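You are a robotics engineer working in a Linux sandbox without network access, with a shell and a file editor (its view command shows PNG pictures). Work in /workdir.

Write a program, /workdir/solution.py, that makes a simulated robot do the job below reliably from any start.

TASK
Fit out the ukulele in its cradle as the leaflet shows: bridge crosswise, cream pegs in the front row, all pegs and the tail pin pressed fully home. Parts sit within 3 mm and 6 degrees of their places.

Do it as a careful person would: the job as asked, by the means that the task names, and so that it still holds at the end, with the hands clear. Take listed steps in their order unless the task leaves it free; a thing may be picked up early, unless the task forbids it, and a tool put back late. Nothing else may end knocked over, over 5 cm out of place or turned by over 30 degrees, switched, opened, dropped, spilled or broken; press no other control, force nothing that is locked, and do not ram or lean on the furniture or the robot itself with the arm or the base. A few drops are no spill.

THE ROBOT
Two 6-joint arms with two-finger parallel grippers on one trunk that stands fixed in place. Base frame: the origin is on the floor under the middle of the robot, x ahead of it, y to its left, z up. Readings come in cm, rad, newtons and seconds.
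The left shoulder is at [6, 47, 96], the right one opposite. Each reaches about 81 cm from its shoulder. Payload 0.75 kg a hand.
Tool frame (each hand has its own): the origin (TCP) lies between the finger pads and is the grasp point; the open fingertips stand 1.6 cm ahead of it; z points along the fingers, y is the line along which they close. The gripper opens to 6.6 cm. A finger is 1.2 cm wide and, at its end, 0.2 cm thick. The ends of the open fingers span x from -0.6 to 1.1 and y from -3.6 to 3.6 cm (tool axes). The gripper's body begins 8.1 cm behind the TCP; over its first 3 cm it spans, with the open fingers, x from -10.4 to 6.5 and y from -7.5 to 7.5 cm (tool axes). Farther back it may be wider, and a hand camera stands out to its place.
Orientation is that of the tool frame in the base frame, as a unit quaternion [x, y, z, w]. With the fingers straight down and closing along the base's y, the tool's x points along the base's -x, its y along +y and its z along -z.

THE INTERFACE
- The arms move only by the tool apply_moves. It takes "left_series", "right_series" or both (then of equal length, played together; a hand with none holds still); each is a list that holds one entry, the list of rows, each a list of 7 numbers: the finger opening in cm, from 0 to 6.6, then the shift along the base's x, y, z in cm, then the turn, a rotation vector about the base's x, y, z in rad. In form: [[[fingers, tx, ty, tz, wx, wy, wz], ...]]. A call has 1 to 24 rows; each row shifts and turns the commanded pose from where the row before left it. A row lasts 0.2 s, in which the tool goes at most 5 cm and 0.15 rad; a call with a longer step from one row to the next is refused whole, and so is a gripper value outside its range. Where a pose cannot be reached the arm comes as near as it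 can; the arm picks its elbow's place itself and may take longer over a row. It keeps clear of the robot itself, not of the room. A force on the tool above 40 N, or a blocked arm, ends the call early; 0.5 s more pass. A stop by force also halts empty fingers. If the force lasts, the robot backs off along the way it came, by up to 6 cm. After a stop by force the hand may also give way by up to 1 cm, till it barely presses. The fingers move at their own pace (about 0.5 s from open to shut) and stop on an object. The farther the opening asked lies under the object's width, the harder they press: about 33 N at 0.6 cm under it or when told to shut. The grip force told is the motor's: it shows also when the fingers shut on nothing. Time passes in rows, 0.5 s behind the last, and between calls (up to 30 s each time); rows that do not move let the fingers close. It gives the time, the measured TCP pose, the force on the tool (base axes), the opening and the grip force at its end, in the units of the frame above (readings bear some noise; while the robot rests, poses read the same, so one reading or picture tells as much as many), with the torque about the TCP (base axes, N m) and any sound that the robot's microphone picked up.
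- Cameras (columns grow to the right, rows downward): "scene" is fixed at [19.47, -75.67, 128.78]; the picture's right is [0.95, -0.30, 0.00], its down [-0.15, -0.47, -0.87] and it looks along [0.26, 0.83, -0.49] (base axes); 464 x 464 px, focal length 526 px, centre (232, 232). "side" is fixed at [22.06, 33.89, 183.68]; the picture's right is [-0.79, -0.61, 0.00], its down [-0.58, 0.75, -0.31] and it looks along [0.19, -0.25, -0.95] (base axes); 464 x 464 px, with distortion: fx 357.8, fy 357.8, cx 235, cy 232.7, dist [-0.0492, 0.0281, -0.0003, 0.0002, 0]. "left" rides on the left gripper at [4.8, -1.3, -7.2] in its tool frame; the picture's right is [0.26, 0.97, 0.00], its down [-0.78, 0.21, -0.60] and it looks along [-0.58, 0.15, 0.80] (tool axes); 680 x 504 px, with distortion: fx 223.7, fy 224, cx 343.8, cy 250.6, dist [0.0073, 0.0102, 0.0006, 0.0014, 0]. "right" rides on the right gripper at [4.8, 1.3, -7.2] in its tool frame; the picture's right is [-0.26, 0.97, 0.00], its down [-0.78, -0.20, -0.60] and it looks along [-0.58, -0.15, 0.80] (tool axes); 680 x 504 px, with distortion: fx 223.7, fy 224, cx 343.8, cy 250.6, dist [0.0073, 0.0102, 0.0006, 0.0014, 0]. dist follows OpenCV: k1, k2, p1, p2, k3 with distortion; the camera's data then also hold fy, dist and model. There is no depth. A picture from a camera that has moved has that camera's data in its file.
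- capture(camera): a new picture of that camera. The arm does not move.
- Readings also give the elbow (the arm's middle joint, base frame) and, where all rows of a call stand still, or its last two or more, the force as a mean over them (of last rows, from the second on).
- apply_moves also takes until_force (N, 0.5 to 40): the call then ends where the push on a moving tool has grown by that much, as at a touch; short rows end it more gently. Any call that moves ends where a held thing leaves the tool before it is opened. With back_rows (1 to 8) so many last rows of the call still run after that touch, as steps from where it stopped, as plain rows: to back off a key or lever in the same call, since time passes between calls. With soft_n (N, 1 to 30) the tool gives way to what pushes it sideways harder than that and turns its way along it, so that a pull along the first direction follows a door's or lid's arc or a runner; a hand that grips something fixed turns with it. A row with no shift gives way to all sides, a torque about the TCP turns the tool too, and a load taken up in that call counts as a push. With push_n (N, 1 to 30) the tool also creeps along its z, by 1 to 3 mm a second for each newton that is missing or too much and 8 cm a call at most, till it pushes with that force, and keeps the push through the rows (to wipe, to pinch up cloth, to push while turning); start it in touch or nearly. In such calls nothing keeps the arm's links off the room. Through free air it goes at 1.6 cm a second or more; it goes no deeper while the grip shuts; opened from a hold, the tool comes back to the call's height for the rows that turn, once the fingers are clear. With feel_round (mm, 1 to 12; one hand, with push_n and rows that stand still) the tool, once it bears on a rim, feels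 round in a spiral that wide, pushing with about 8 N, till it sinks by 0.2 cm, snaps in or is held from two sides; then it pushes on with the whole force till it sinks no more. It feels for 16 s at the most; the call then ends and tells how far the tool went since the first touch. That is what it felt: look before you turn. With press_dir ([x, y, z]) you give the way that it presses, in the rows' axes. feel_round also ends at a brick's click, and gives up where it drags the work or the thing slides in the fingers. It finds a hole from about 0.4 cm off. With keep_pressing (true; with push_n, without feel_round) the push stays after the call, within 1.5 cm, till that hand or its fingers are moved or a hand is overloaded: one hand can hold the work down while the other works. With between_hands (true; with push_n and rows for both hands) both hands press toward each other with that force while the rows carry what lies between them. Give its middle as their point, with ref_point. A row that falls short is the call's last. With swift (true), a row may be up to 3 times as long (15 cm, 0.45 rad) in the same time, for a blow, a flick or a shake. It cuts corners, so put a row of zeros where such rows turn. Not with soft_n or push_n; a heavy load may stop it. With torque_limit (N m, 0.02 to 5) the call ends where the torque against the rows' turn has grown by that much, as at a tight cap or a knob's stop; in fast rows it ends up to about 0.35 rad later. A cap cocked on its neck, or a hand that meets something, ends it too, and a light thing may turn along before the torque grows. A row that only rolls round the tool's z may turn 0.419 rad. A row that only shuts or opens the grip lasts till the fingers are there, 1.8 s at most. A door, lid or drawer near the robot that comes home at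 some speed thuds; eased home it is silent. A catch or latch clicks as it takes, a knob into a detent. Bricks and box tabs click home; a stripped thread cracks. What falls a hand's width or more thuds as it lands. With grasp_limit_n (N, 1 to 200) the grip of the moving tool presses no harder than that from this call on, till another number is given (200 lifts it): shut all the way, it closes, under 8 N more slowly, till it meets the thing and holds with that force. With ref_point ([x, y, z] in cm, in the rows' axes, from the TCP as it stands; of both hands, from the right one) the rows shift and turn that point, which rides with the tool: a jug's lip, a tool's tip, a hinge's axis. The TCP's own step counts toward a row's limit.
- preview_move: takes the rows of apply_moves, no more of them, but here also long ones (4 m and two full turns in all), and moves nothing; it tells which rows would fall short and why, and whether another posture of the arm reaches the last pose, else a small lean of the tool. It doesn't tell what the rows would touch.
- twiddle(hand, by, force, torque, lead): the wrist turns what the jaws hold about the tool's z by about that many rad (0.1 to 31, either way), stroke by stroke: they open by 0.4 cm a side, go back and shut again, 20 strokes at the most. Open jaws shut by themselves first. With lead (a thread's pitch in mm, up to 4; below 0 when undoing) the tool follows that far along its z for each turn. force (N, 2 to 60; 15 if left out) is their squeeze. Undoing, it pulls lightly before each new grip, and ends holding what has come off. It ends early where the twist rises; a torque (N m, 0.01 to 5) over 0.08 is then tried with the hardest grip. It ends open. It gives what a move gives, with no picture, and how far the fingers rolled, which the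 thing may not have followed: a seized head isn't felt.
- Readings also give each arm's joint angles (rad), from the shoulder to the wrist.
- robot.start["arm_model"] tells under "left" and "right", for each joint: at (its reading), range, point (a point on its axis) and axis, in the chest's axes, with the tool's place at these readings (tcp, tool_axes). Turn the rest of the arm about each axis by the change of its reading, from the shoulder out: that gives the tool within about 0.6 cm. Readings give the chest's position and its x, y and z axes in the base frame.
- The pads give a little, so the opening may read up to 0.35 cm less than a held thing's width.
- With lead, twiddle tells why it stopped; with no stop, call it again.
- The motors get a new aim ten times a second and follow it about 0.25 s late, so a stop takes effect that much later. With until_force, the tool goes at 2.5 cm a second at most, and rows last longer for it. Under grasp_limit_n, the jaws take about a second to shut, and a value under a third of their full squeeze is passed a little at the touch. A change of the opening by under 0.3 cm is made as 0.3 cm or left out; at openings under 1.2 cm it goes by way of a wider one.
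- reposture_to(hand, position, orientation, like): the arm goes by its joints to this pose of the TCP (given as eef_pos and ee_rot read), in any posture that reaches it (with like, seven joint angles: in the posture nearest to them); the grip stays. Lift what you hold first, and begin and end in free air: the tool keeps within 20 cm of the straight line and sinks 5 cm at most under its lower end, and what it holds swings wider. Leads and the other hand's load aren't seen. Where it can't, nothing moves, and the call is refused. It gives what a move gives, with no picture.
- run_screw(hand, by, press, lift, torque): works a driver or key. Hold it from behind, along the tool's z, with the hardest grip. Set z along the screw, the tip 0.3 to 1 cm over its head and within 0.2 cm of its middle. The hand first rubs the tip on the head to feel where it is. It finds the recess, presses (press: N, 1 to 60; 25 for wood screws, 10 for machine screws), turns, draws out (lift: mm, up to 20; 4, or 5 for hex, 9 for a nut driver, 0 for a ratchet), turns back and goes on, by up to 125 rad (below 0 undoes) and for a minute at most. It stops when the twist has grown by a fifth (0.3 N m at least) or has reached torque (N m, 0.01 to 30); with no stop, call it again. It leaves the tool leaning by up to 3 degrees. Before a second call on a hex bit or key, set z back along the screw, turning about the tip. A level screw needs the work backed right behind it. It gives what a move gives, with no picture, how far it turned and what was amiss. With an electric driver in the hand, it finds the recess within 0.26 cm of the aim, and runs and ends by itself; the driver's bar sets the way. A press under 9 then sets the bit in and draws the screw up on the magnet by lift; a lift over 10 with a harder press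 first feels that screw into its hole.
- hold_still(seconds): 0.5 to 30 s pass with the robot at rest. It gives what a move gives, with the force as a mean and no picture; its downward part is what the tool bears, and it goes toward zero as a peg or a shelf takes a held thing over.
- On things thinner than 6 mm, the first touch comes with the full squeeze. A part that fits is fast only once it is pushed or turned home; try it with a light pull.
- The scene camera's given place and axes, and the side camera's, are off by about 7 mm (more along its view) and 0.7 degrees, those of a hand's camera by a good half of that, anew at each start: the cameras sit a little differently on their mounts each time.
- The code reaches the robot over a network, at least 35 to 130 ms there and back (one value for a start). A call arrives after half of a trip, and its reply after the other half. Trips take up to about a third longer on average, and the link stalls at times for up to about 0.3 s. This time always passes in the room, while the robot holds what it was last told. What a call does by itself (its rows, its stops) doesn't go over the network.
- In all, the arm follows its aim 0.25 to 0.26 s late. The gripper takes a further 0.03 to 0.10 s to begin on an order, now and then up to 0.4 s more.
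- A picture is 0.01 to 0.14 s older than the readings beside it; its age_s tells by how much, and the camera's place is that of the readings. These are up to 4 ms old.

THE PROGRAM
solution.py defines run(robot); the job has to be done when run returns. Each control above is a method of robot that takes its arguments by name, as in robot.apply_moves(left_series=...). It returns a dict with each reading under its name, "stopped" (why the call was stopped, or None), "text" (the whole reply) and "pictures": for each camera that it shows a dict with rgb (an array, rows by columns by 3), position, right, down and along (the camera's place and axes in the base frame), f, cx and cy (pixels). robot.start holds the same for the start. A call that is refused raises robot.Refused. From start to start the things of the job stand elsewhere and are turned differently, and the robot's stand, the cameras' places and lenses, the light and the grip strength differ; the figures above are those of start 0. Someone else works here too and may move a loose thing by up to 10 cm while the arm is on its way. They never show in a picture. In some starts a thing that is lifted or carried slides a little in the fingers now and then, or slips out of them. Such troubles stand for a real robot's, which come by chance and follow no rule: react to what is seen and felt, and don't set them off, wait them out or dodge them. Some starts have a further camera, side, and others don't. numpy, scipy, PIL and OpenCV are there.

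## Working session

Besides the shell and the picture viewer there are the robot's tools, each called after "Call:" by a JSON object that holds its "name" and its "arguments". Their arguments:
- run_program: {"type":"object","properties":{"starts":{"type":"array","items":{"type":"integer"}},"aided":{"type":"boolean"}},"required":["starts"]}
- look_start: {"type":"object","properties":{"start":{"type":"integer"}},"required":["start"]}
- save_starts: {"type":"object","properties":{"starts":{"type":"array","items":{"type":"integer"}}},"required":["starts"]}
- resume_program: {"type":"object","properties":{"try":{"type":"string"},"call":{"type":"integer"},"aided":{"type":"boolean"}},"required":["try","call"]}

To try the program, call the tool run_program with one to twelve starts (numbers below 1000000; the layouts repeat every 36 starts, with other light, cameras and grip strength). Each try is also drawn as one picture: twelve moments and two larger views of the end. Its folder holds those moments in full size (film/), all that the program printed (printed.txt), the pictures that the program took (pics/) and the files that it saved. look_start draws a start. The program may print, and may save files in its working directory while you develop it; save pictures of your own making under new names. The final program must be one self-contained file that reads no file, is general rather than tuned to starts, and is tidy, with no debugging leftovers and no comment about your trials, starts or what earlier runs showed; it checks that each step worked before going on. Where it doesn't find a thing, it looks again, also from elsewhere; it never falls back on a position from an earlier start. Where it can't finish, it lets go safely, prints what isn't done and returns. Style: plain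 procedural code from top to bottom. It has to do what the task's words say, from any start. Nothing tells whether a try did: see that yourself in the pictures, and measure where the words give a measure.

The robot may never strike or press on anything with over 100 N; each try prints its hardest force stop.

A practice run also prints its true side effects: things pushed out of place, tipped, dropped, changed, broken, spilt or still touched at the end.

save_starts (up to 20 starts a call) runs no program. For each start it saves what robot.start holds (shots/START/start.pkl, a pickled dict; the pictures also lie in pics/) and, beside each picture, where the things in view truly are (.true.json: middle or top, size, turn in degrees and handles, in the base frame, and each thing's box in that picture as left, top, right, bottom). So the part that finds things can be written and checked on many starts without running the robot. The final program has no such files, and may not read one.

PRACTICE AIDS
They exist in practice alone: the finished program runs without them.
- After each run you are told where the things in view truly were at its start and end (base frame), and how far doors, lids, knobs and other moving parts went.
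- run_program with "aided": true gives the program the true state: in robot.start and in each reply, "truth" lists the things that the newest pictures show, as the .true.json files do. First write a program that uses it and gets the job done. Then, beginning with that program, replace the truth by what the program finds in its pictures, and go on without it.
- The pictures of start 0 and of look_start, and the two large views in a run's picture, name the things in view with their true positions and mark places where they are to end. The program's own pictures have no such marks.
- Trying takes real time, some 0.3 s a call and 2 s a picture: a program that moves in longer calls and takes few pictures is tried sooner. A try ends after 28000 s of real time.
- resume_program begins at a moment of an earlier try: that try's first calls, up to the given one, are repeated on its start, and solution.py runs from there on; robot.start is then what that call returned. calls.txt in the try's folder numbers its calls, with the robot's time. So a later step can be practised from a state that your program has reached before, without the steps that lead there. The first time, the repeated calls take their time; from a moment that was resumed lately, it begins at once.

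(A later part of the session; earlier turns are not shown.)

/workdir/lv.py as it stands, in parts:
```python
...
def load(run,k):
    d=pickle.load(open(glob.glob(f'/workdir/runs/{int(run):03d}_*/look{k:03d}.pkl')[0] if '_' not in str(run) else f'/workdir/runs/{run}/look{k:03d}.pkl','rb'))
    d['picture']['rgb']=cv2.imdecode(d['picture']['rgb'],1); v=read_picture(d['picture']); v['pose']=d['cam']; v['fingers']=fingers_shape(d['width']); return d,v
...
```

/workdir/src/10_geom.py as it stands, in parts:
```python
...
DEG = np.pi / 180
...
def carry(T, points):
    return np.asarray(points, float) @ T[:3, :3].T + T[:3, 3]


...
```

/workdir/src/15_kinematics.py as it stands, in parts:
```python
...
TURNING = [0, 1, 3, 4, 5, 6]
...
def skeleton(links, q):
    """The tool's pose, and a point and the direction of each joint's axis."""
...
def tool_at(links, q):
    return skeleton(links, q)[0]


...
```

```bash
cd /workdir; cat > t10.py <<'EOF'
from eng import *
D=pickle.load(open(sorted(glob.glob('runs/*/x3.pkl'))[-1],'rb'))
np.set_printoptions(precision=2,suppress=True,linewidth=220,formatter=dict(float=lambda x:'%5.2f'%x))
a0,q0,t0=D[0]['aim'],D[0]['q'],D[0]['t']; print(q0)
for d in D:
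    T,p,ax=skeleton(d['links'],d['q']); F=np.array(d['F']); M=np.array(d['M'])
    tau=-(np.cross(ax,T[:3,3]-p)@F/100+ax@M)
    J=[0,1,2,4]
    print('%-6s'%d['tag'],'%.1f'%(d['t']-t0),((d['aim']-a0)/DEG)[J],((d['q']-q0)/DEG)[J],tau[J]); t0=d['t']
EOF
python3 t10.py
```

```text
[ 0.47  0.69  1.14 -0.05  1.12  0.26]
start  0.0 [ 0.00  0.00  0.00  0.00] [ 0.00  0.00  0.00  0.00] [-0.28  3.10  2.18  0.28]
zero   1.2 [ 0.00  0.00  0.00  0.00] [ 0.00 -0.02  0.14 -0.12] [-0.12  2.97  1.92  0.15]
zero   1.1 [ 0.00  0.00  0.00  0.00] [ 0.00  0.09  0.01  0.02] [ 0.34  2.20  1.18 -0.15]
zero   1.2 [ 0.00  0.00  0.00  0.00] [-0.00  0.16 -0.07  0.14] [ 0.37  1.79  0.86 -0.20]
zero   1.1 [ 0.00  0.00  0.00  0.00] [ 0.02  0.12  0.09  0.02] [ 0.71  2.24  1.22 -0.11]
zero   1.2 [ 0.00  0.00  0.00  0.00] [ 0.03  0.12  0.16 -0.05] [ 0.00  1.58  0.60 -0.32]
step4  1.2 [ 0.00  0.00  0.00  0.15] [ 0.02  0.10  0.47 -0.40] [ 0.50  2.99  3.32  1.28]
step4  1.1 [ 0.00  0.00  0.00  0.30] [ 0.03  0.11  0.54 -0.42] [-0.00  2.48  1.93  0.53]
step4  1.2 [ 0.00  0.00  0.00  0.45] [ 0.04  0.08  0.62 -0.47] [-0.14  2.02  2.10  0.90]
step4  1.1 [ 0.00  0.00  0.00  0.60] [ 0.04  0.14  0.58 -0.37] [-0.02  2.43  2.71  1.15]
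step4  1.2 [ 0.00  0.00  0.00  0.75] [ 0.04  0.05  0.90 -0.55] [-0.26  1.90  2.13  1.03]
step4  1.1 [ 0.00  0.00  0.00  0.90] [ 0.04  0.17  0.71  0.27] [-0.09 -1.03 -3.47 -2.24]
step4  1.2 [ 0.00  0.00  0.00  1.05] [ 0.04  0.18  0.72  0.25] [-0.40  0.26 -1.17 -0.96]
step4  1.1 [ 0.00  0.00  0.00  1.20] [ 0.04  0.17  0.77  0.21] [ 0.19  2.30  2.54  1.15]
step4  1.2 [ 0.00  0.00  0.00  1.35] [ 0.05  0.18  0.81  0.33] [ 0.20  0.30 -0.67 -0.46]
step4  1.1 [ 0.00  0.00  0.00  1.50] [ 0.05  0.31  0.59  0.65] [ 0.00  1.65  2.26  1.26]
step4  1.2 [ 0.00  0.00  0.00  1.35] [ 0.06  0.30  0.64  0.61] [-0.13 -0.71 -2.43 -1.50]
step4  1.1 [ 0.00  0.00  0.00  1.20] [ 0.06  0.22  0.81  0.41] [ 0.44 -0.89 -2.45 -1.48]
step4  1.2 [ 0.00  0.00  0.00  1.05] [ 0.06  0.23  0.81  0.40] [ 0.36 -0.24 -2.09 -1.50]
step4  1.1 [ 0.00  0.00  0.00  0.90] [ 0.03  0.22  0.83  0.27] [ 0.25  1.20 -0.31 -0.99]
step4  1.2 [ 0.00  0.00  0.00  0.75] [ 0.04  0.27  0.80  0.25] [-0.30  0.81 -0.30 -0.80]
step4  1.1 [ 0.00  0.00  0.00  0.60] [ 0.07  0.27  0.80 -0.21] [ 0.35  2.08  2.05  0.62]
step4  1.2 [ 0.00  0.00  0.00  0.45] [ 0.06  0.36  0.68 -0.06] [-0.49  1.06  0.33 -0.33]
step4  1.1 [ 0.00  0.00  0.00  0.30] [ 0.06  0.44  0.51  0.13] [-0.33 -0.41 -2.46 -1.94]
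step4  1.2 [ 0.00  0.00  0.00  0.15] [ 0.06  0.40  0.58 -0.01] [ 0.13 -1.97 -5.40 -3.62]
step4  1.1 [ 0.00  0.00  0.00  0.00] [ 0.06  0.40  0.62 -0.55] [ 0.08  1.51  0.48 -0.37]
step0  1.2 [ 0.05  0.00  0.00  0.00] [ 0.06  0.32  0.79 -0.77] [-0.03  1.04  0.14 -0.45]
step0  1.2 [ 0.10  0.00  0.00  0.00] [ 0.06  0.33  0.81 -0.80] [ 0.20  1.63  2.56  1.22]
step0  1.1 [ 0.15  0.00  0.00  0.00] [ 0.07  0.41  0.69 -0.64] [ 0.81  0.76  0.24 -0.28]
step0  1.2 [ 0.20  0.00  0.00  0.00] [ 0.08  0.43  0.67 -0.65] [-0.01  0.40 -0.13 -0.41]
step0  1.1 [ 0.25  0.00  0.00  0.00] [ 0.20  0.28  0.99 -0.93] [ 0.43 -1.67 -4.53 -2.91]
step0  1.2 [ 0.30  0.00  0.00  0.00] [ 0.22  0.32  0.92 -0.89] [ 0.46 -1.04 -2.44 -1.53]
step0  1.1 [ 0.35  0.00  0.00  0.00] [ 0.23  0.41  0.75 -0.70] [ 0.24 -0.47 -1.76 -1.20]
step0  1.2 [ 0.40  0.00  0.00  0.00] [ 0.31  0.54  0.46 -0.30] [ 0.24 -2.20 -5.13 -3.13]
step0  1.1 [ 0.45  0.00  0.00  0.00] [ 0.42  0.51  0.51 -0.39] [ 0.76 -1.87 -3.99 -2.38]
step0  1.2 [ 0.50  0.00  0.00  0.00] [ 0.42  0.54  0.44 -0.35] [ 0.13 -1.53 -3.52 -2.12]
step0  1.1 [ 0.45  0.00  0.00  0.00] [ 0.43  0.46  0.59 -0.54] [ 0.08  1.62  1.60  0.55]
step0  1.2 [ 0.40  0.00  0.00  0.00] [ 0.44  0.54  0.48 -0.39] [ 0.51  1.24  1.34  0.51]
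step0  1.1 [ 0.35  0.00  0.00  0.00] [ 0.44  0.55  0.49 -0.40] [-0.45 -0.01 -1.79 -1.38]
step0  1.2 [ 0.30  0.00  0.00  0.00] [ 0.43  0.48  0.62 -0.58] [ 0.43 -0.48 -1.79 -1.19]
step0  1.1 [ 0.25  0.00  0.00  0.00] [ 0.42  0.48  0.64 -0.61] [-0.34  0.59  0.37  0.04]
step0  1.2 [ 0.20  0.00  0.00  0.00] [ 0.40  0.52  0.56 -0.51] [-0.13 -0.44 -2.21 -1.56]
step0  1.1 [ 0.15  0.00  0.00  0.00] [ 0.38  0.53  0.54 -0.50] [-0.24 -0.53 -2.05 -1.40]
step0  1.2 [ 0.10  0.00  0.00  0.00] [ 0.26  0.57  0.47 -0.47] [-0.76  0.78  0.20 -0.17]
step0  1.2 [ 0.05  0.00  0.00  0.00] [ 0.25  0.56  0.51 -0.49] [-0.12  0.96  0.45 -0.03]
step0  1.1 [ 0.00  0.00  0.00  0.00] [ 0.16  0.55  0.56 -0.54] [ 0.09 -0.24 -0.68 -0.57]
step2  1.2 [ 0.00  0.00  0.15  0.00] [ 0.15  0.55  0.60 -0.58] [-0.16  2.52  3.22  1.43]
step2  1.1 [ 0.00  0.00  0.30  0.00] [ 0.14  0.59  0.70 -0.67] [-0.00  2.18  3.43  1.90]
step2  1.2 [ 0.00  0.00  0.45  0.00] [ 0.14  0.64  0.65 -0.55] [-0.27  2.87  3.78  1.78]
step2  1.1 [ 0.00  0.00  0.60  0.00] [ 0.13  0.53  1.21 -1.00] [-0.26  2.73  4.19  2.11]
step2  1.2 [ 0.00  0.00  0.75  0.00] [ 0.13  0.60  1.17 -0.74] [-0.07  1.30  1.42  0.81]
step2  1.1 [ 0.00  0.00  0.90  0.00] [ 0.13  0.56  1.28 -0.81] [-0.28  1.00  1.06  0.64]
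step2  1.2 [ 0.00  0.00  1.05  0.00] [ 0.12  0.58  1.57 -0.83] [-0.52  2.71  4.13  2.05]
step2  1.1 [ 0.00  0.00  1.20  0.00] [ 0.14  0.61  1.71 -0.94] [-0.37  2.55  4.01  2.06]
step2  1.2 [ 0.00  0.00  1.35  0.00] [ 0.13  0.54  1.89 -0.65] [-0.38 -1.40 -3.93 -2.42]
step2  1.1 [ 0.00  0.00  1.50  0.00] [ 0.12  0.62  1.75 -0.48] [-0.47  0.50 -0.13 -0.27]
step2  1.2 [ 0.00  0.00  1.35  0.00] [ 0.11  0.62  1.78 -0.50] [-0.10  0.40 -0.31 -0.38]
step2  1.2 [ 0.00  0.00  1.20  0.00] [ 0.10  0.59  1.75 -0.57] [ 0.40  1.05  1.25  0.36]
step2  1.1 [ 0.00  0.00  1.05  0.00] [ 0.10  0.68  1.60 -0.39] [ 0.06  1.13  1.17  0.28]
step2  1.2 [ 0.00  0.00  0.90  0.00] [ 0.10  0.62  1.70 -0.55] [ 0.31 -1.55 -3.93 -2.47]
step2  1.1 [ 0.00  0.00  0.75  0.00] [ 0.10  0.71  1.51 -0.44] [ 0.31 -0.30 -0.59 -0.54]
step2  1.1 [ 0.00  0.00  0.60  0.00] [ 0.09  0.73  1.41 -0.36] [ 0.11 -2.90 -5.27 -3.06]
step2  1.2 [ 0.00  0.00  0.45  0.00] [ 0.08  0.67  1.42 -0.60] [-0.01 -0.99 -1.86 -1.30]
step2  1.2 [ 0.00  0.00  0.30  0.00] [ 0.08  0.70  1.31 -0.52] [-0.53 -2.62 -4.40 -2.51]
step2  1.1 [ 0.00  0.00  0.15  0.00] [ 0.07  0.71  0.99 -0.44] [-0.37 -2.07 -4.15 -2.54]
step2  1.2 [ 0.00  0.00  0.00  0.00] [ 0.05  0.73  0.86 -0.50] [ 0.28 -2.18 -4.52 -2.80]
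rback4 0.7 [ 0.00  0.00  0.00 -1.20] [ 0.08  0.73  0.67 -1.23] [ 0.31 -1.87 -3.81 -2.64]
rep4   0.8 [ 0.00  0.00  0.00  0.05] [ 0.07  0.78  0.58 -0.62] [-0.25 -2.00 -3.29 -1.70]
rback4 0.8 [ 0.00  0.00  0.00 -1.20] [ 0.08  0.64  0.82 -1.41] [ 0.83 -1.03 -2.76 -2.12]
rep4   0.8 [ 0.00  0.00  0.00 -0.09] [ 0.07  0.69  0.82 -1.45] [-0.22  1.85  4.11  2.76]
rback4 0.7 [ 0.00  0.00  0.00 -1.20] [ 0.09  0.68  0.86 -1.48] [-0.46 -1.20 -2.75 -2.02]
rep4   0.8 [ 0.00  0.00  0.00 -0.18] [ 0.10  0.63  0.95 -1.36] [ 0.08 -0.48 -0.89 -0.31]
rback4 0.8 [ 0.00  0.00  0.00 -1.20] [ 0.07  0.66  0.90 -1.91] [ 0.16  0.25  0.42 -0.01]
rep4   0.7 [ 0.00  0.00  0.00 -0.19] [ 0.07  0.66  0.87 -1.19] [-0.22 -0.60 -1.31 -0.64]
rback4 0.8 [ 0.00  0.00  0.00 -1.20] [ 0.05  0.65  0.91 -1.79] [-0.48  0.62  0.36 -0.19]
rep4   0.8 [ 0.00  0.00  0.00  0.13] [ 0.05  0.63  0.95 -0.84] [ 0.20 -1.71 -3.73 -2.16]
rback4 0.8 [ 0.00  0.00  0.00 -1.20] [ 0.07  0.69  0.80 -1.32] [ 0.01 -0.97 -2.41 -1.85]
rep4   0.8 [ 0.00  0.00  0.00  0.17] [ 0.04  0.68  0.82 -0.76] [ 0.04 -1.26 -2.62 -1.43]
rback0 0.7 [-1.20  0.00  0.00  0.00] [-1.00  0.73  0.71 -0.69] [ 0.16  0.91  1.41  0.59]
rep0   0.8 [ 0.04  0.00  0.00  0.00] [-0.01  0.71  0.72 -0.86] [-0.22  2.24  4.50  2.56]
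rback0 0.8 [-1.20  0.00  0.00  0.00] [-1.09  0.75  0.75 -0.93] [-0.04  0.04  0.36  0.42]
rep0   0.8 [ 0.09  0.00  0.00  0.00] [-0.06  0.69  0.83 -0.55] [-0.07  0.32  0.24 -0.12]
rback0 0.7 [-1.20  0.00  0.00  0.00] [-1.01  0.68  0.86 -0.79] [-0.26  1.15  2.03  0.97]
rep0   0.8 [ 0.02  0.00  0.00  0.00] [-0.10  0.66  0.95 -1.15] [-0.00  1.92  3.20  1.68]
rback0 0.8 [-1.20  0.00  0.00  0.00] [-0.91  0.72  0.70 -0.44] [-0.85 -0.10 -0.13 -0.27]
rep0   0.8 [ 0.17  0.00  0.00  0.00] [ 0.15  0.75  0.68 -0.68] [-0.50  1.70  2.73  1.33]
rback0 0.8 [-1.20  0.00  0.00  0.00] [-1.07  0.67  0.87 -0.80] [-0.45 -1.38 -2.69 -1.43]
rep0   0.8 [ 0.13  0.00  0.00  0.00] [ 0.00  0.66  0.80 -0.71] [ 0.44  0.24 -0.10 -0.39]
rback0 0.7 [-1.20  0.00  0.00  0.00] [-0.98  0.72  0.74 -0.89] [-0.25  2.68  4.26  2.18]
rep0   0.8 [-0.20  0.00  0.00  0.00] [-0.31  0.72  0.73 -0.48] [ 0.60 -1.17 -2.53 -1.54]
```

```bash
cd /workdir; cat > t11.py <<'EOF'
from eng import *
D=pickle.load(open(sorted(glob.glob('runs/*/x3.pkl'))[-1],'rb'))
def polar(L,q,ahead=0):
    p=carry(tool_at(L,q),[0,0,ahead])-L['shoulder']; r=np.linalg.norm(p); return np.array([r,np.arctan2(p[1],p[0])*np.hypot(*p[:2]).round(-1),np.arcsin(p[2]/r)*57])
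L=D[0]['links']; A=np.array([polar(L,d['aim']) for d in D]); Q=np.array([polar(L,d['q']) for d in D]); Q3=np.array([polar(L,d['q'],3) for d in D])
for tag in dict.fromkeys(d['tag'] for d in D):
    k=[i for i,d in enumerate(D) if d['tag']==tag]; f=lambda x:' '.join('%3d'%round(100*v) for v in x)
    print(tag); c=1 if tag.endswith('0') else 0
    print(' cmd',f(A[k,c]-A[0,c])); print(' got',f(Q[k,c]-A[0,c]))
    if c: print(' rho',f(Q[k,0]-A[k,0]))
    print(' rho3',f(Q3[k,0]-Q3[0,0]-A[k,0]+A[0,0]))
# all free moves of the long run: miss in rho and tangential against the last commanded change
M=[m for m in pickle.load(open('runs/014_start12/moves.pkl','rb')) if m['free'] and m['ran'] and not m['astray'] and m['look']<700 and not 170<m['look']<290]
R=np.array([[*(polar(m['links'],m['aim'])-polar(m['links'],m['q'])),*(polar(m['links'],m['aim'])-polar(m['links'],m['aim0'])),m['q'][2]] for m in M])
for lo,hi in((-9,-1),(-1,-.4),(-.4,-.2),(-.2,-.07),(-.07,.07),(.07,.2),(.2,.4),(.4,1),(1,9)):
    s=(R[:,3]>lo)&(R[:,3]<=hi); print(lo,hi,s.sum(),np.percentile(R[s,0],[10,50,90]).round(2))
EOF
python3 t11.py
```

```text
start
 cmd   0
 got  -9
 rho3   0
zero
 cmd   0   0   0   0   0
 got -11 -10 -11 -13 -14
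 rho3  -1  -1  -2  -5  -5
step4
 cmd  -5 -10 -15 -20 -25 -30 -35 -39 -44 -49 -44 -39 -35 -30 -25 -20 -15 -10  -5   0
 got -15 -16 -18 -20 -26 -46 -46 -46 -52 -54 -54 -54 -54 -51 -49 -34 -34 -34 -32 -15
 rho3   0   3   7  10   8  -9  -4   0  -1   1  -4  -9 -14 -14 -17  -5 -11 -16 -19  -5
step0
 cmd   5  10  16  21  26  31  37  42  47  52  47  42  37  31  26  21  16  10   5   0
 got   5   5   6   7  16  18  19  28  37  37  38  39  39  38  37  35  33  20  19  12
 rho -15 -15 -15 -14 -18 -16 -15 -17 -16 -15 -15 -15 -15 -14 -14 -14 -14 -12 -13 -13
 rho3  -4  -4  -4  -4  -6  -5  -5  -7  -6  -5  -4  -5  -5  -4  -4  -4  -4  -2  -3  -3
step2
 cmd  -6 -12 -18 -24 -29 -35 -41 -47 -53 -59 -53 -47 -41 -35 -29 -24 -18 -12  -6   0
 got -14 -15 -17 -24 -31 -33 -43 -45 -62 -62 -63 -59 -59 -58 -54 -53 -45 -44 -33 -26
 rho3   3   8  11  11   9  13   8  12   0   5  -1  -4 -10 -14 -16 -21 -18 -23 -18 -17
rback4
 cmd  39  39  39  39  39  39
 got   5   5   6  18  14   3
 rho3 -21 -21 -20  -5 -10 -23
rep4
 cmd  -2   3   6   6  -4  -5
 got -12   6  -2  -4 -19 -16
 rho3   1  17   5   2  -4   0
rback0
 cmd -126 -126 -126 -126 -126 -126
 got -106 -111 -103 -101 -109 -104
 rho -14  -8 -17 -22 -17  -9
 rho3  -3   3  -6 -12  -6   3
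rep0
 cmd   4  10   2  18  13 -21
 got  -6  -4 -12  10   3 -33
 rho  -9 -24  -9 -14 -17 -22
 rho3   2 -14   4  -3  -7 -12
-9 -1 36 [0.01 0.08 0.47]
-1 -0.4 22 [-0.23  0.04  0.13]
-0.4 -0.2 27 [-0.11  0.03  0.12]
-0.2 -0.07 43 [-0.08  0.    0.14]
-0.07 0.07 194 [-0.2   0.03  0.18]
0.07 0.2 55 [-0.1   0.08  0.2 ]
0.2 0.4 25 [-0.04  0.15  0.29]
0.4 1 29 [-0.05  0.04  0.39]
1 9 39 [-0.04  0.1   0.33]
```

```bash
cd /workdir; cat > t12.py <<'EOF'
from eng import *
D=pickle.load(open(sorted(glob.glob('runs/*/x3.pkl'))[-1],'rb'))
Q=np.array([d['qr'] for d in D])[:,TURNING]; A=np.array([d['aim'] for d in D]); L=D[0]['links']
E=np.array([tool_at(L,d['q'])[:3,3]-tool_at(L,q)[:3,3] for d,q in zip(D,Q)]); print('eef - fk(joints): mean',E.mean(0),'sd',E.std(0))
tau=[]
for d in D:
    T,p,ax=skeleton(L,d['q']); tau.append(-(np.cross(ax,p[4]-p)@np.array(d['F'])/100))
tau=np.array(tau); f=lambda x:' '.join('%3d'%round(v) for v in x)
for tag in ('zero','step4','step0','step2','rep4'):
    k=[i for i,d in enumerate(D) if d['tag']==tag]; print(tag,'(mrad)')
    for j in (1,2,4): print('  q%d '%j,f(1000*(Q[k,j]-Q[0,j])))
    print('  t1 ',f(1000*tau[k,1]/265)); print('  t2 ',f(1000*tau[k,2]/227)); print('  My ',f([100*D[i]['M'][1] for i in k]))
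EOF
python3 t12.py
```

```text
eef - fk(joints): mean [ 0.004  0.007 -0.006] sd [0.029 0.034 0.039]
zero (mrad)
  q1    0   2   2   2   2
  q2    0   0   2   2   2
  q4    0   0   0   0   0
  t1   11   9   7   9   7
  t2    8   6   5   6   4
  My   35  35  26  29  25
step4 (mrad)
  q1    2   3   3   3   3   3   3   3   3   5   5   5   5   5   5   5   5   7   7   7
  q2    7   7   7   9  10  10  10  10  10  12  12  10  10  10  10  10  12  12  10  10
  q4   -6  -6  -6  -6  -6   7   7   7  10  10  10  10  10   8   8   0   0   0   0  -9
  t1    6   7   4   5   3   5   5   4   3   1   3   2   5   8   6   6   5   6   6   7
  t2    9   6   5   7   5  -5  -1   6  -1   4  -4  -4  -3   3   2   6   3  -2  -8   4
  My   39   5  -2  14 -10 -38 -24  -1 -40 -11 -38 -33 -28  31  28  38  30   9  -9  26
step0 (mrad)
  q1    7   7   7   7   7   7   9   9   9   9   9   9   9   9   9  10  10  10  10  10
  q2   10  10  12  12  10  10  10  10   9   9   7   9   9   7   7   7   7   7   7   7
  q4  -11 -11 -11 -11 -11 -11 -11  -7  -7  -7  -7  -7  -7  -7  -7  -7  -7  -7  -7  -7
  t1    6   2   4   3   5   2   3   3   2   2   4   3   5   3   2   4   3   4   4   1
  t2    3   6   2   1  -7  -4  -2  -9  -7  -6   5   4  -2  -3   1  -3  -3   2   2   0
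  My   24  41  28  25 -25  -8  -8 -35 -25 -25  21  17 -16 -14   5 -14 -14   2   3  11
step2 (mrad)
  q1   10  10  10  10  10  10  10  10  10  12  12  12  12  12  12  12  12  12  12  12
  q2    7  10  12  17  19  19  24  28  28  28  28  26  28  26  26  26  23  23  17  14
  q4   -7  -9  -9 -14 -11 -11 -11 -14  -7  -7  -7  -7  -7  -7  -7  -7  -9  -9  -7  -7
  t1    4   1   4   2   2   1   3   2   4   3   3   3   3   3   1   1   1   0   2   2
  t2    8   7   9   9   3   2   9   9  -7   1   0   4   4  -6   0 -10  -2  -8  -7  -8
  My   28  13  33  41 -28 -27  36  29 -41  -8  -9  41  36 -19  30 -15  19 -10  -4  -7
rep4 (mrad)
  q1   12  12  12  12  12  12
  q2   12  12  12  12  12  12
  q4  -11 -23 -20 -18 -11 -11
  t1   -1  -3  -1   0   2   1
  t2   -7   6  -3  -3  -7  -5
  My  -37 -11 -31 -34 -32 -38
```

```bash
cd /workdir; R=runs/014_start12; grep -v "apply_moves {, 'stops so far'[^}]*N'}$" $R/l.txt | grep -v "reposture_to {'stops" | sed 's/, .stops so far.*//' > $R/m.txt; awk '$1>=160 && $1<=182' $R/m.txt | grep -v " trim \| sink " | cut -c1-175 | tail -32; echo ....; awk '$1>=286 && $1<=351' $R/m.txt | grep -v "see_standing" | cut -c1-165 | head -70
```

```text
160 see_held [-0.1, 0.2, 0.01] [-0.6, 0.8, -0.2] F [-21, -8, 9] w 4.1 [-0.98, -0.02, 2.85] uku 0.33/6 fre 0.73/262 fre 0.72/262
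161 see_held [-0.04, 0.24, 0.84] [-0.5, 0.6, -0.2] F [16, 5, -8] w 4.1 [-0.98, -0.02, 2.86] uku 0.33/6 fre 0.75/271 fre 0.76/272
162 see_held [0.07, 0.09, 0.07] [-0.3, 1.6, -0.7] F [-19, -7, 9] w 4.1 [-0.96, -0.02, 2.88] uku 0.22/4 fre 0.73/263 fre 0.74/280
163 see_held [0.14, 0.16, 0.75] [-0.1, 1.6, -0.7] F [12, 5, -10] w 4.1 [-0.96, -0.02, 2.88] uku 0.30/5 fre 0.76/272 fre 0.77/285
164 see_held [0.03, 0.39, 0.1] [-0.3, 1.8, -0.6] F [-15, -6, 10] w 4.1 [-0.92, -0.02, 2.92] uku 0.16/3 fre 0.76/272 fre 0.76/261
165 see_held [0.14, 0.5, 0.91] [-0.1, 1.5, -1.0] F [20, 8, -9] w 4.1 [-0.9, -0.03, 2.94] uku 0.24/3 fre 0.76/281 fre 0.76/277
166 see_held [0.05, 0.11, 0.81] [0.5, -0.0, -0.5] F [21, 8, -8] w 4.1 [-0.91, -0.03, 2.94] uku 0.26/3 fre 0.72/268 fre 0.73/283
168 find fretboard True [55.15, -16.16, 78.66] 19.16
169 see_standing True [55.43, -16.06, 78.38] fre 0.29/72 fre 0.45/115 fre 0.69/214
170 see_standing True [68.79, 23.97, 79.28] fre 0.09/4 fre 0.16/52 fre 0.97/83
170 pick fretboard False right cost 0.27 w 4.2 tilt 15.03 False
171 fit_part ===== fretboard False 634 calls; now 693 t 1126.8 cpu 139.42 wall 1461.06
173 see_standing True [44.24, 16.62, 74.08] nut 0.00/0 nut 0.50/10 nut 0.74/51
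174 see_standing True [44.23, 16.63, 74.08] nut 0.44/16 nut 0.22/4 nut 0.71/56
175 see_held [-11.72, 41.29, -0.93] [-0.1, 0.3, -37.6] F [-1, 0, -10] w 0.68 [0.43, 0.01, 2.61] uku 0.69/75 nut 0.75/40 nut 0.75/39
175 pick nut True left cost 0.07 w 0.8 tilt 10.0 True
176 see_held [-19.66, 28.7, -1.74] [-0.2, -0.2, 89.5] F [1, -4, 6] w 0.68 [0.42, 0.02, 2.64] uku 0.68/261 nut 0.77/41 nut 0.77/41
177 see_held [-19.98, 28.86, -3.04] [0.4, -0.1, 90.0] F [3, -3, 5] w 0.68 [0.42, 0.02, 2.65] uku 0.62/193 nut 0.77/41 nut 0.76/39
178 set_down True [36.0, 4.0, 74.09] [35.64, 4.45, 73.94] 4.26 uku 0.71/255 nut 0.90/65
179 see_standing True [35.64, 4.46, 73.96] nut 0.22/2 nut 0.00/0 nut 0.51/38
180 see_standing True [35.64, 4.46, 73.97] nut 0.43/15 nut 0.18/2 nut 0.59/50
181 see_held [-20.31, 29.38, -0.73] [-3.3, -3.6, 89.7] F [-2, -4, -8] w 0.68 [0.52, -0.03, 2.53] uku 0.49/111 nut 0.78/42 nut 0.78/42
181 pick nut True right cost 0.01 w 0.8 tilt 14.86 False
182 see_held [-0.19, -0.03, 1.8] [-0.2, 0.1, -0.3] F [10, 5, 5] w 0.68 [0.52, -0.04, 2.54] uku 0.51/302 nut 0.48/26 nut 0.45/25
....
286 survey 26
286 find nut False
286 fit_part ===== nut False 358 calls; now 1051 t 1745.8 cpu 213.09 wall 2341.23
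289 see_held [-16.92, 21.17, -1.79] [1.8, 7.1, 0.2] F [0, 0, -10] w 0.33 [0.97, 0.0, 2.69] sou 0.00/0 sad 0.57/35 sad 0.85/52
289 pick saddle True left cost 1.5 w 0.4 tilt 24.05 False
290 see_held [-0.11, 1.07, 0.67] [2.4, -4.5, -1.5] F [-19, 19, 2] w 0.33 [0.96, 0.01, 2.71] uku 0.96/978 sou 0.75/237 sad 0.89/54
291 see_held [-0.24, -0.07, 0.72] [-1.0, 2.8, -0.4] F [-23, 24, 1] w 0.33 [1.04, -0.02, 2.56] sou 0.86/209 sad 0.74/45 sad 0.93/57
292 see_held [0.12, 0.05, 0.52] [0.1, -0.2, 0.1] F [-16, 16, 3] w 0.33 [1.04, -0.02, 2.56] sou 0.89/238 sad 0.75/46 sad 0.85/53
292 trim 14 [0.16, 0.33, 0.06] [-0.8, -3.8, -0.3]
292 sink 0.41 [0.1, 0.34, 0.04] [-0.5, -3.8, -0.4]
292 sink 0.53 [0.09, 0.33, 0.05] [-0.2, -4.1, -0.5]
293 see_held [0.15, 0.52, 0.04] [0.3, -4.3, 0.2] F [14, -14, 10] w 0.33 [1.04, -0.02, 2.57] uku 0.94/990 sou 0.61/183 sad 0.85/40
294 see_held [-0.05, 0.62, 0.82] [0.7, -4.5, 0.4] F [10, -11, -7] w 0.33 [1.02, -0.02, 2.6] uku 0.94/958 sou 0.76/226 sad 0.95/58
295 see_held [-0.15, -0.19, 0.58] [-0.1, -0.5, -0.5] F [-4, 3, 3] w 0.33 [1.0, -0.01, 2.64] uku 0.95/1028 sou 0.80/189 sad 0.93/57
295 call 1103 apply_moves {'stopped': 'stopped in row 7 (left hand): the force on the tool passed its limit at 40 N (the readings are from after the stop); the comma
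295 trim 10 [0.04, 0.02, -0.32] [-0.9, -1.5, 0.4]
296 see_held [0.13, 0.03, -0.31] [-0.8, -1.6, 0.5] F [-19, 18, 0] w 0.33 [1.0, -0.01, 2.64] uku 0.95/1052 sou 0.70/182 sad 0.97/31
297 see_held [-0.05, -0.04, 0.34] [-0.5, -0.6, 0.2] F [-16, 15, 2] w 0.33 [0.99, -0.01, 2.66] uku 0.95/1037 sou 0.72/179 sad 0.92/57
298 inspect saddle True proud 0.82 [-0.01, 0.07, 0.16] [3.2, -1.2, 0.4] uku 0.93/787 sou 0.75/207 sad 0.86/69
300 pick saddle False left cost 0.4 w 0.4 tilt 29.19 False
315 survey 22
325 survey 25
335 survey 26
335 find saddle False
335 fit_part ===== saddle False 147 calls; now 1198 t 2058.7 cpu 260.74 wall 2724.99
339 see_held [-16.49, -66.33, -0.79] [-0.1, 0.7, 0.0] F [-3, 0, -10] w 1.65 [0.74, 0.0, 3.75] uku 0.00/0 tai 0.69/32 tai 0.59/35
339 pick tail pin True right cost 0.19 w 1.8 tilt 10.0 True
340 see_held [-22.02, -13.58, -2.32] [-0.7, -0.1, 0.0] F [3, 6, 5] w 1.65 [0.74, -0.0, 3.75] uku 0.49/54 tai 0.56/25 tai 0.66/27
341 see_held [-21.89, -13.37, -3.04] [-0.4, -0.2, 0.0] F [-11, -21, 4] w 1.65 [0.74, -0.01, 3.76] uku 0.41/51 tai 0.67/26 tai 0.66/25
341 sink 0.4 [-22.01, -13.32, -3.39] [-0.3, 0.0, 0.0]
341 sink 0.4 [-21.93, -13.2, -3.51] [-0.1, -0.1, 0.0]
341 sink 0.4 [-21.89, -13.13, -3.68] [0.1, -0.2, -0.0]
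341 sink 0.4 [-21.81, -13.06, -3.65] [0.3, -0.4, -0.0]
342 set_down True [34.0, 2.0, 74.1] [34.17, 2.39, 74.1] 0.0 tai 0.23/6 tai 0.00/0 tai 0.68/31
345 see_held [-21.54, -12.96, -0.6] [1.5, -0.2, -0.0] F [0, 0, -10] w 1.62 [0.96, 0.0, 3.64] uku 0.90/159 tai 0.77/27 tai 0.77/29
345 pick tail pin True left cost 0.01 w 1.8 tilt 14.72 False
346 see_held [-0.03, -0.22, 1.87] [-0.9, -0.3, 0.0] F [-20, 11, 1] w 1.62 [0.99, 0.01, 3.61] uku 0.79/310 tai 0.74/29 tai 0.75/37
347 see_held [0.09, 0.1, 0.71] [0.6, 0.0, -0.0] F [-16, 10, 3] w 1.62 [1.01, 0.0, 3.59] uku 0.77/276 tai 0.72/28 tai 0.72/35
347 trim 2 [0.16, -0.06, 0.6] [0.4, -0.4, -0.0]
347 sink 0.9 [-0.09, 0.08, -0.21] [0.8, 0.4, -0.0]
347 sink 0.24 [-0.06, 0.09, -0.39] [0.5, 0.3, -0.0]
348 see_held [-0.12, 0.19, -0.4] [1.0, 0.6, -0.0] F [-14, 8, 3] w 1.62 [1.03, -0.0, 3.58] uku 0.73/226 tai 0.70/25 tai 0.78/27
348 call 1246 apply_moves {, 'heard': 'snap'
349 see_held [-0.1, 0.24, -1.3] [2.2, 1.2, -0.0] F [14, -9, 15] w 1.62 [1.14, -0.03, 3.46] uku 0.68/193 tai 0.54/21 tai 0.67/26
350 see_held [-0.05, 0.17, -1.3] [0.1, -0.3, -0.0] F [29, -18, 2] w 1.62 [1.14, -0.03, 3.46] tai 0.50/19 tai 0.41/16 tai 0.46/21
351 inspect tail pin True proud -0.05 [-0.0, 0.01, -1.4] [-0.2, -0.0, 0.0] uku 0.79/379 tai 0.69/34
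351 fit_part ===== tail pin True 55 calls; now 1253 t 2160.3 cpu 272.04 wall 2848.52
```

```bash
cd /workdir; python3 lv.py 14 16 18 24 25 170 300 full
```

```text
(no output)
```

View /workdir/v/a.png

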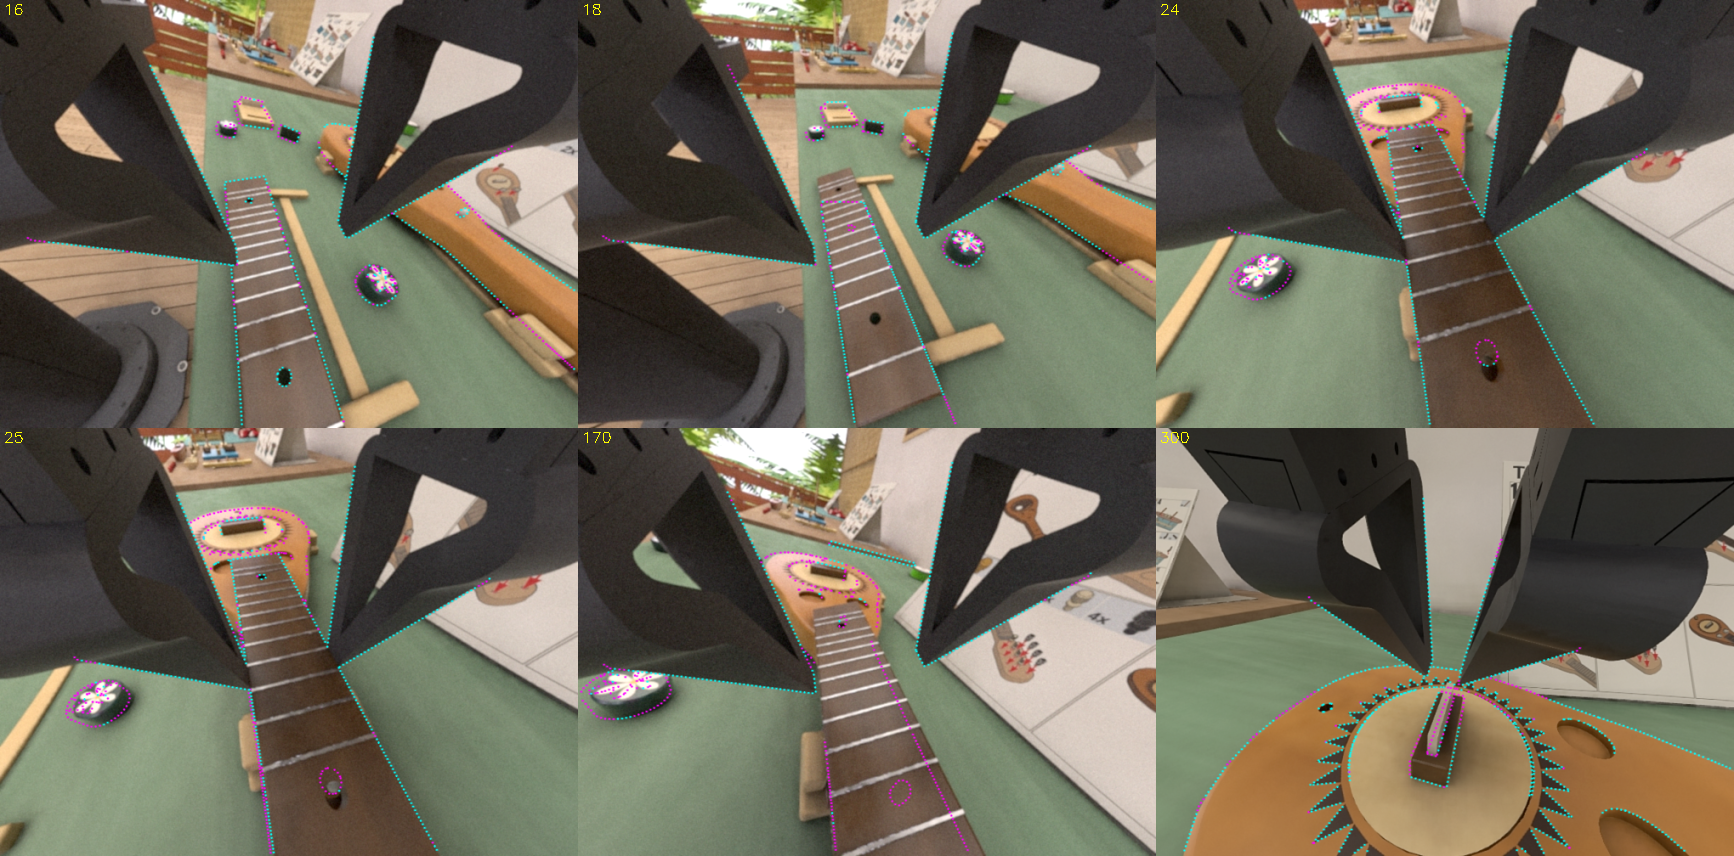

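```bash
cd /workdir; R=runs/014_start12; awk '$1>=352 && $1<=372' $R/m.txt | cut -c1-160 | head -32; echo ...;  awk '$1>=626 && $1<=668' $R/m.txt | cut -c1-160 | head -32
```

```text
352 see_standing True [43.38, -11.78, 74.11] uku 0.45/245 med 0.84/127
353 see_standing True [43.38, -11.78, 74.11] uku 0.30/108 med 0.80/117
354 see_held [-15.01, -10.2, -0.72] [0.5, -0.2, -0.0] F [10, 12, -8] w 2.65 [0.84, 0.02, 2.53] uku 0.37/182 med 0.83/113
354 pick medallion 1 True right cost 1.63 w 2.8 tilt 35.0 False
354 call 1269 apply_moves {'stopped': 'stopped in row 23 (right hand): the force on the tool passed its limit at 40 N (the readings are from after the stop); th
355 see_held [-9.47, -6.07, 2.07] [-5.7, 0.8, -0.1] F [-24, -14, 1] w 2.65 [0.83, 0.02, 2.55] uku 0.74/320 med 0.82/110
355 call 1272 apply_moves {'stopped': 'stopped in row 14 (right hand): the force on the tool passed its limit at 40 N (the readings are from after the stop); th
356 see_held [-8.94, -5.34, 1.17] [-1.1, 0.4, 0.0] F [-2, -1, 0] w 2.65 [0.83, 0.02, 2.56] uku 0.68/304 med 0.84/113
356 call 1275 apply_moves {'stopped': 'stopped in row 12 (right hand): the force on the tool passed its limit at 40 N (the readings are from after the stop); th
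357 see_held [-8.69, -5.23, 1.42] [-0.8, -0.0, 0.0] F [9, 5, -1] w 2.65 [0.82, 0.02, 2.57] uku 0.68/295 med 0.85/115
357 call 1278 apply_moves {'right hand out of reach, approached as far as the arm can': 'row 11 (row 11: joint 2 at its end (1 is at the shoulder); short by 0.6
358 see_held [-8.75, -5.25, 0.9] [-0.9, 0.2, 0.0] F [-26, -15, 4] w 2.65 [0.82, 0.02, 2.58] uku 0.66/285 med 0.85/117
358 call 1281 apply_moves {'right hand out of reach, approached as far as the arm can': 'row 11 (row 11: joint 2 at its end (1 is at the shoulder); short by 0.5
359 see_held [-8.81, -5.3, 0.48] [-1.0, 0.4, 0.0] F [-29, -18, 4] w 2.65 [0.81, 0.02, 2.58] uku 0.67/253 med 0.84/114
359 call 1284 apply_moves {'right hand out of reach, approached as far as the arm can': 'row 11 (row 11: joint 2 at its end (1 is at the shoulder); short by 0.5
360 see_held [-8.93, -5.34, 0.3] [-1.2, 0.8, 0.0] F [-28, -16, 4] w 2.65 [0.81, 0.02, 2.59] uku 0.64/230 med 0.85/117
360 call 1287 apply_moves {'right hand out of reach, approached as far as the arm can': 'row 11 (row 11: joint 2 at its end (1 is at the shoulder); short by 0.5
361 see_held [-8.66, -5.23, 0.78] [-0.9, 0.4, 0.0] F [-33, -19, 4] w 2.65 [0.8, 0.02, 2.6] uku 0.69/270 med 0.84/114
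361 call 1290 apply_moves {'stopped': 'stopped in row 12 (right hand): the force on the tool passed its limit at 40 N (the readings are from after the stop); th
362 see_held [-8.39, -5.09, 1.23] [-0.6, -0.2, 0.0] F [9, 4, 1] w 2.65 [0.8, 0.02, 2.6] uku 0.65/288 med 0.85/116
362 call 1293 apply_moves {'stopped': 'stopped in row 12 (right hand): the force on the tool passed its limit at 40 N (the readings are from after the stop); th
363 see_held [-8.37, -5.07, 1.51] [-0.7, -0.0, 0.0] F [0, 0, -1] w 2.65 [0.8, 0.02, 2.61] uku 0.67/300 med 0.85/117
363 call 1296 apply_moves {'right hand out of reach, approached as far as the arm can': 'row 11 (row 11: joint 2 at its end (1 is at the shoulder); short by 0.5
364 see_held [-8.63, -5.23, 0.74] [-1.3, 0.7, 0.0] F [-30, -18, 5] w 2.65 [0.79, 0.02, 2.61] uku 0.68/246 med 0.85/117
364 call 1299 apply_moves {'stopped': 'stopped in row 12 (right hand): the force on the tool passed its limit at 40 N (the readings are from after the stop); th
365 see_held [-8.34, -5.02, 1.38] [-0.6, 0.1, 0.0] F [16, 8, 1] w 2.65 [0.79, 0.02, 2.62] uku 0.63/277 med 0.85/116
365 call 1302 apply_moves {'right hand out of reach, approached as far as the arm can': 'row 11 (row 11: joint 2 at its end (1 is at the shoulder); short by 0.6
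366 see_held [-8.42, -5.05, 1.0] [-0.8, 0.3, 0.0] F [-14, -8, 5] w 2.65 [0.79, 0.02, 2.62] uku 0.59/254 med 0.86/118
366 call 1305 apply_moves {'stopped': 'stopped in row 12 (right hand): the force on the tool passed its limit at 40 N (the readings are from after the stop); th
367 see_held [-8.41, -5.05, 1.32] [-0.8, 0.3, 0.0] F [18, 9, 0] w 2.65 [0.79, 0.02, 2.63] uku 0.65/282 med 0.85/117
367 call 1308 apply_moves {'stopped': 'stopped in row 12 (right hand): the force on the tool passed its limit at 40 N (the readings are from after the stop); th
368 see_held [-8.4, -5.04, 1.69] [-0.9, 0.5, 0.0] F [-27, -16, 3] w 2.65 [0.78, 0.02, 2.63] uku 0.69/308 med 0.87/119
...
626 survey 26
626 find medallion 1 False
626 fit_part ===== medallion 1 False 795 calls; now 2048 t 3539.1 cpu 536.46 wall 4721.7
636 survey 24
646 survey 25
656 survey 26
656 find medallion 2 False
656 fit_part ===== medallion 2 False 75 calls; now 2123 t 3749.9 cpu 602.83 wall 4977.9
657 see_standing True [42.44, -30.95, 74.5] uku 0.91/372 rac 0.00/0 bla 0.59/22
658 see_standing False None uku 0.94/308 rac 0.00/0 bla 0.32/18
658 pick black peg 1 False right cost 0.04 w 1.6 tilt 9.58 False
659 find black peg 1 True [42.27, -30.98, 74.52] 0.08
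660 see_standing True [42.29, -31.06, 74.52] uku 0.90/384 rac 0.00/0 bla 0.62/23
661 see_standing True [42.3, -31.08, 74.51] uku 0.92/298 rac 0.00/0 bla 0.62/26
662 see_held [-15.9, -2.65, -0.34] [0.1, -0.8, -0.0] F [-2, -2, -10] w 1.45 [0.81, -0.02, 4.21] uku 0.91/298 bla 0.76/30 bla 0.76/29
662 pick black peg 1 True right cost 0.04 w 1.6 tilt 9.6 False
663 see_held [0.07, -0.0, 1.59] [0.3, 0.4, 0.0] F [-31, -8, 0] w 1.45 [0.8, -0.03, 4.23] uku 0.82/278 bla 0.83/35
664 see_held [-0.02, 0.0, 0.44] [-0.0, -0.1, -0.0] F [22, 6, 1] w 1.45 [0.81, -0.03, 4.24] uku 0.83/279 bla 0.80/33
664 trim 2 [0.33, 0.08, 0.9] [-0.2, -0.6, -0.0]
664 sink 1.21 [0.01, 0.02, -0.35] [-0.6, 0.5, 0.0]
665 see_held [-0.07, 0.06, -0.33] [-0.5, 0.4, 0.0] F [1, 0, 6] w 1.45 [0.82, -0.03, 4.24] uku 0.84/303 bla 0.86/34
665 call 2149 apply_moves {, 'heard': 'snap'
666 see_held [-0.05, 0.06, -1.43] [-0.0, -0.4, -0.0] F [-11, -3, 15] w 1.45 [0.82, -0.02, 4.24] uku 0.81/271 bla 0.74/32 bla 0.79/33
667 inspect black peg 1 True proud -0.01 [-0.01, 0.01, -1.36] [-0.3, -0.3, 0.0] uku 0.85/295 bla 0.82/40
667 fit_part ===== black peg 1 True 31 calls; now 2154 t 3810.8 cpu 612.41 wall 5053.13
668 see_standing True [42.37, -36.07, 74.49] uku 0.75/219 rac 1.00/249 bla 0.77/33
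```

```bash
cd /workdir; python3 lv.py 14 173 174 175 183 185 290 292 296 297 298 r=70 s=340
```

```text
(no output)
```

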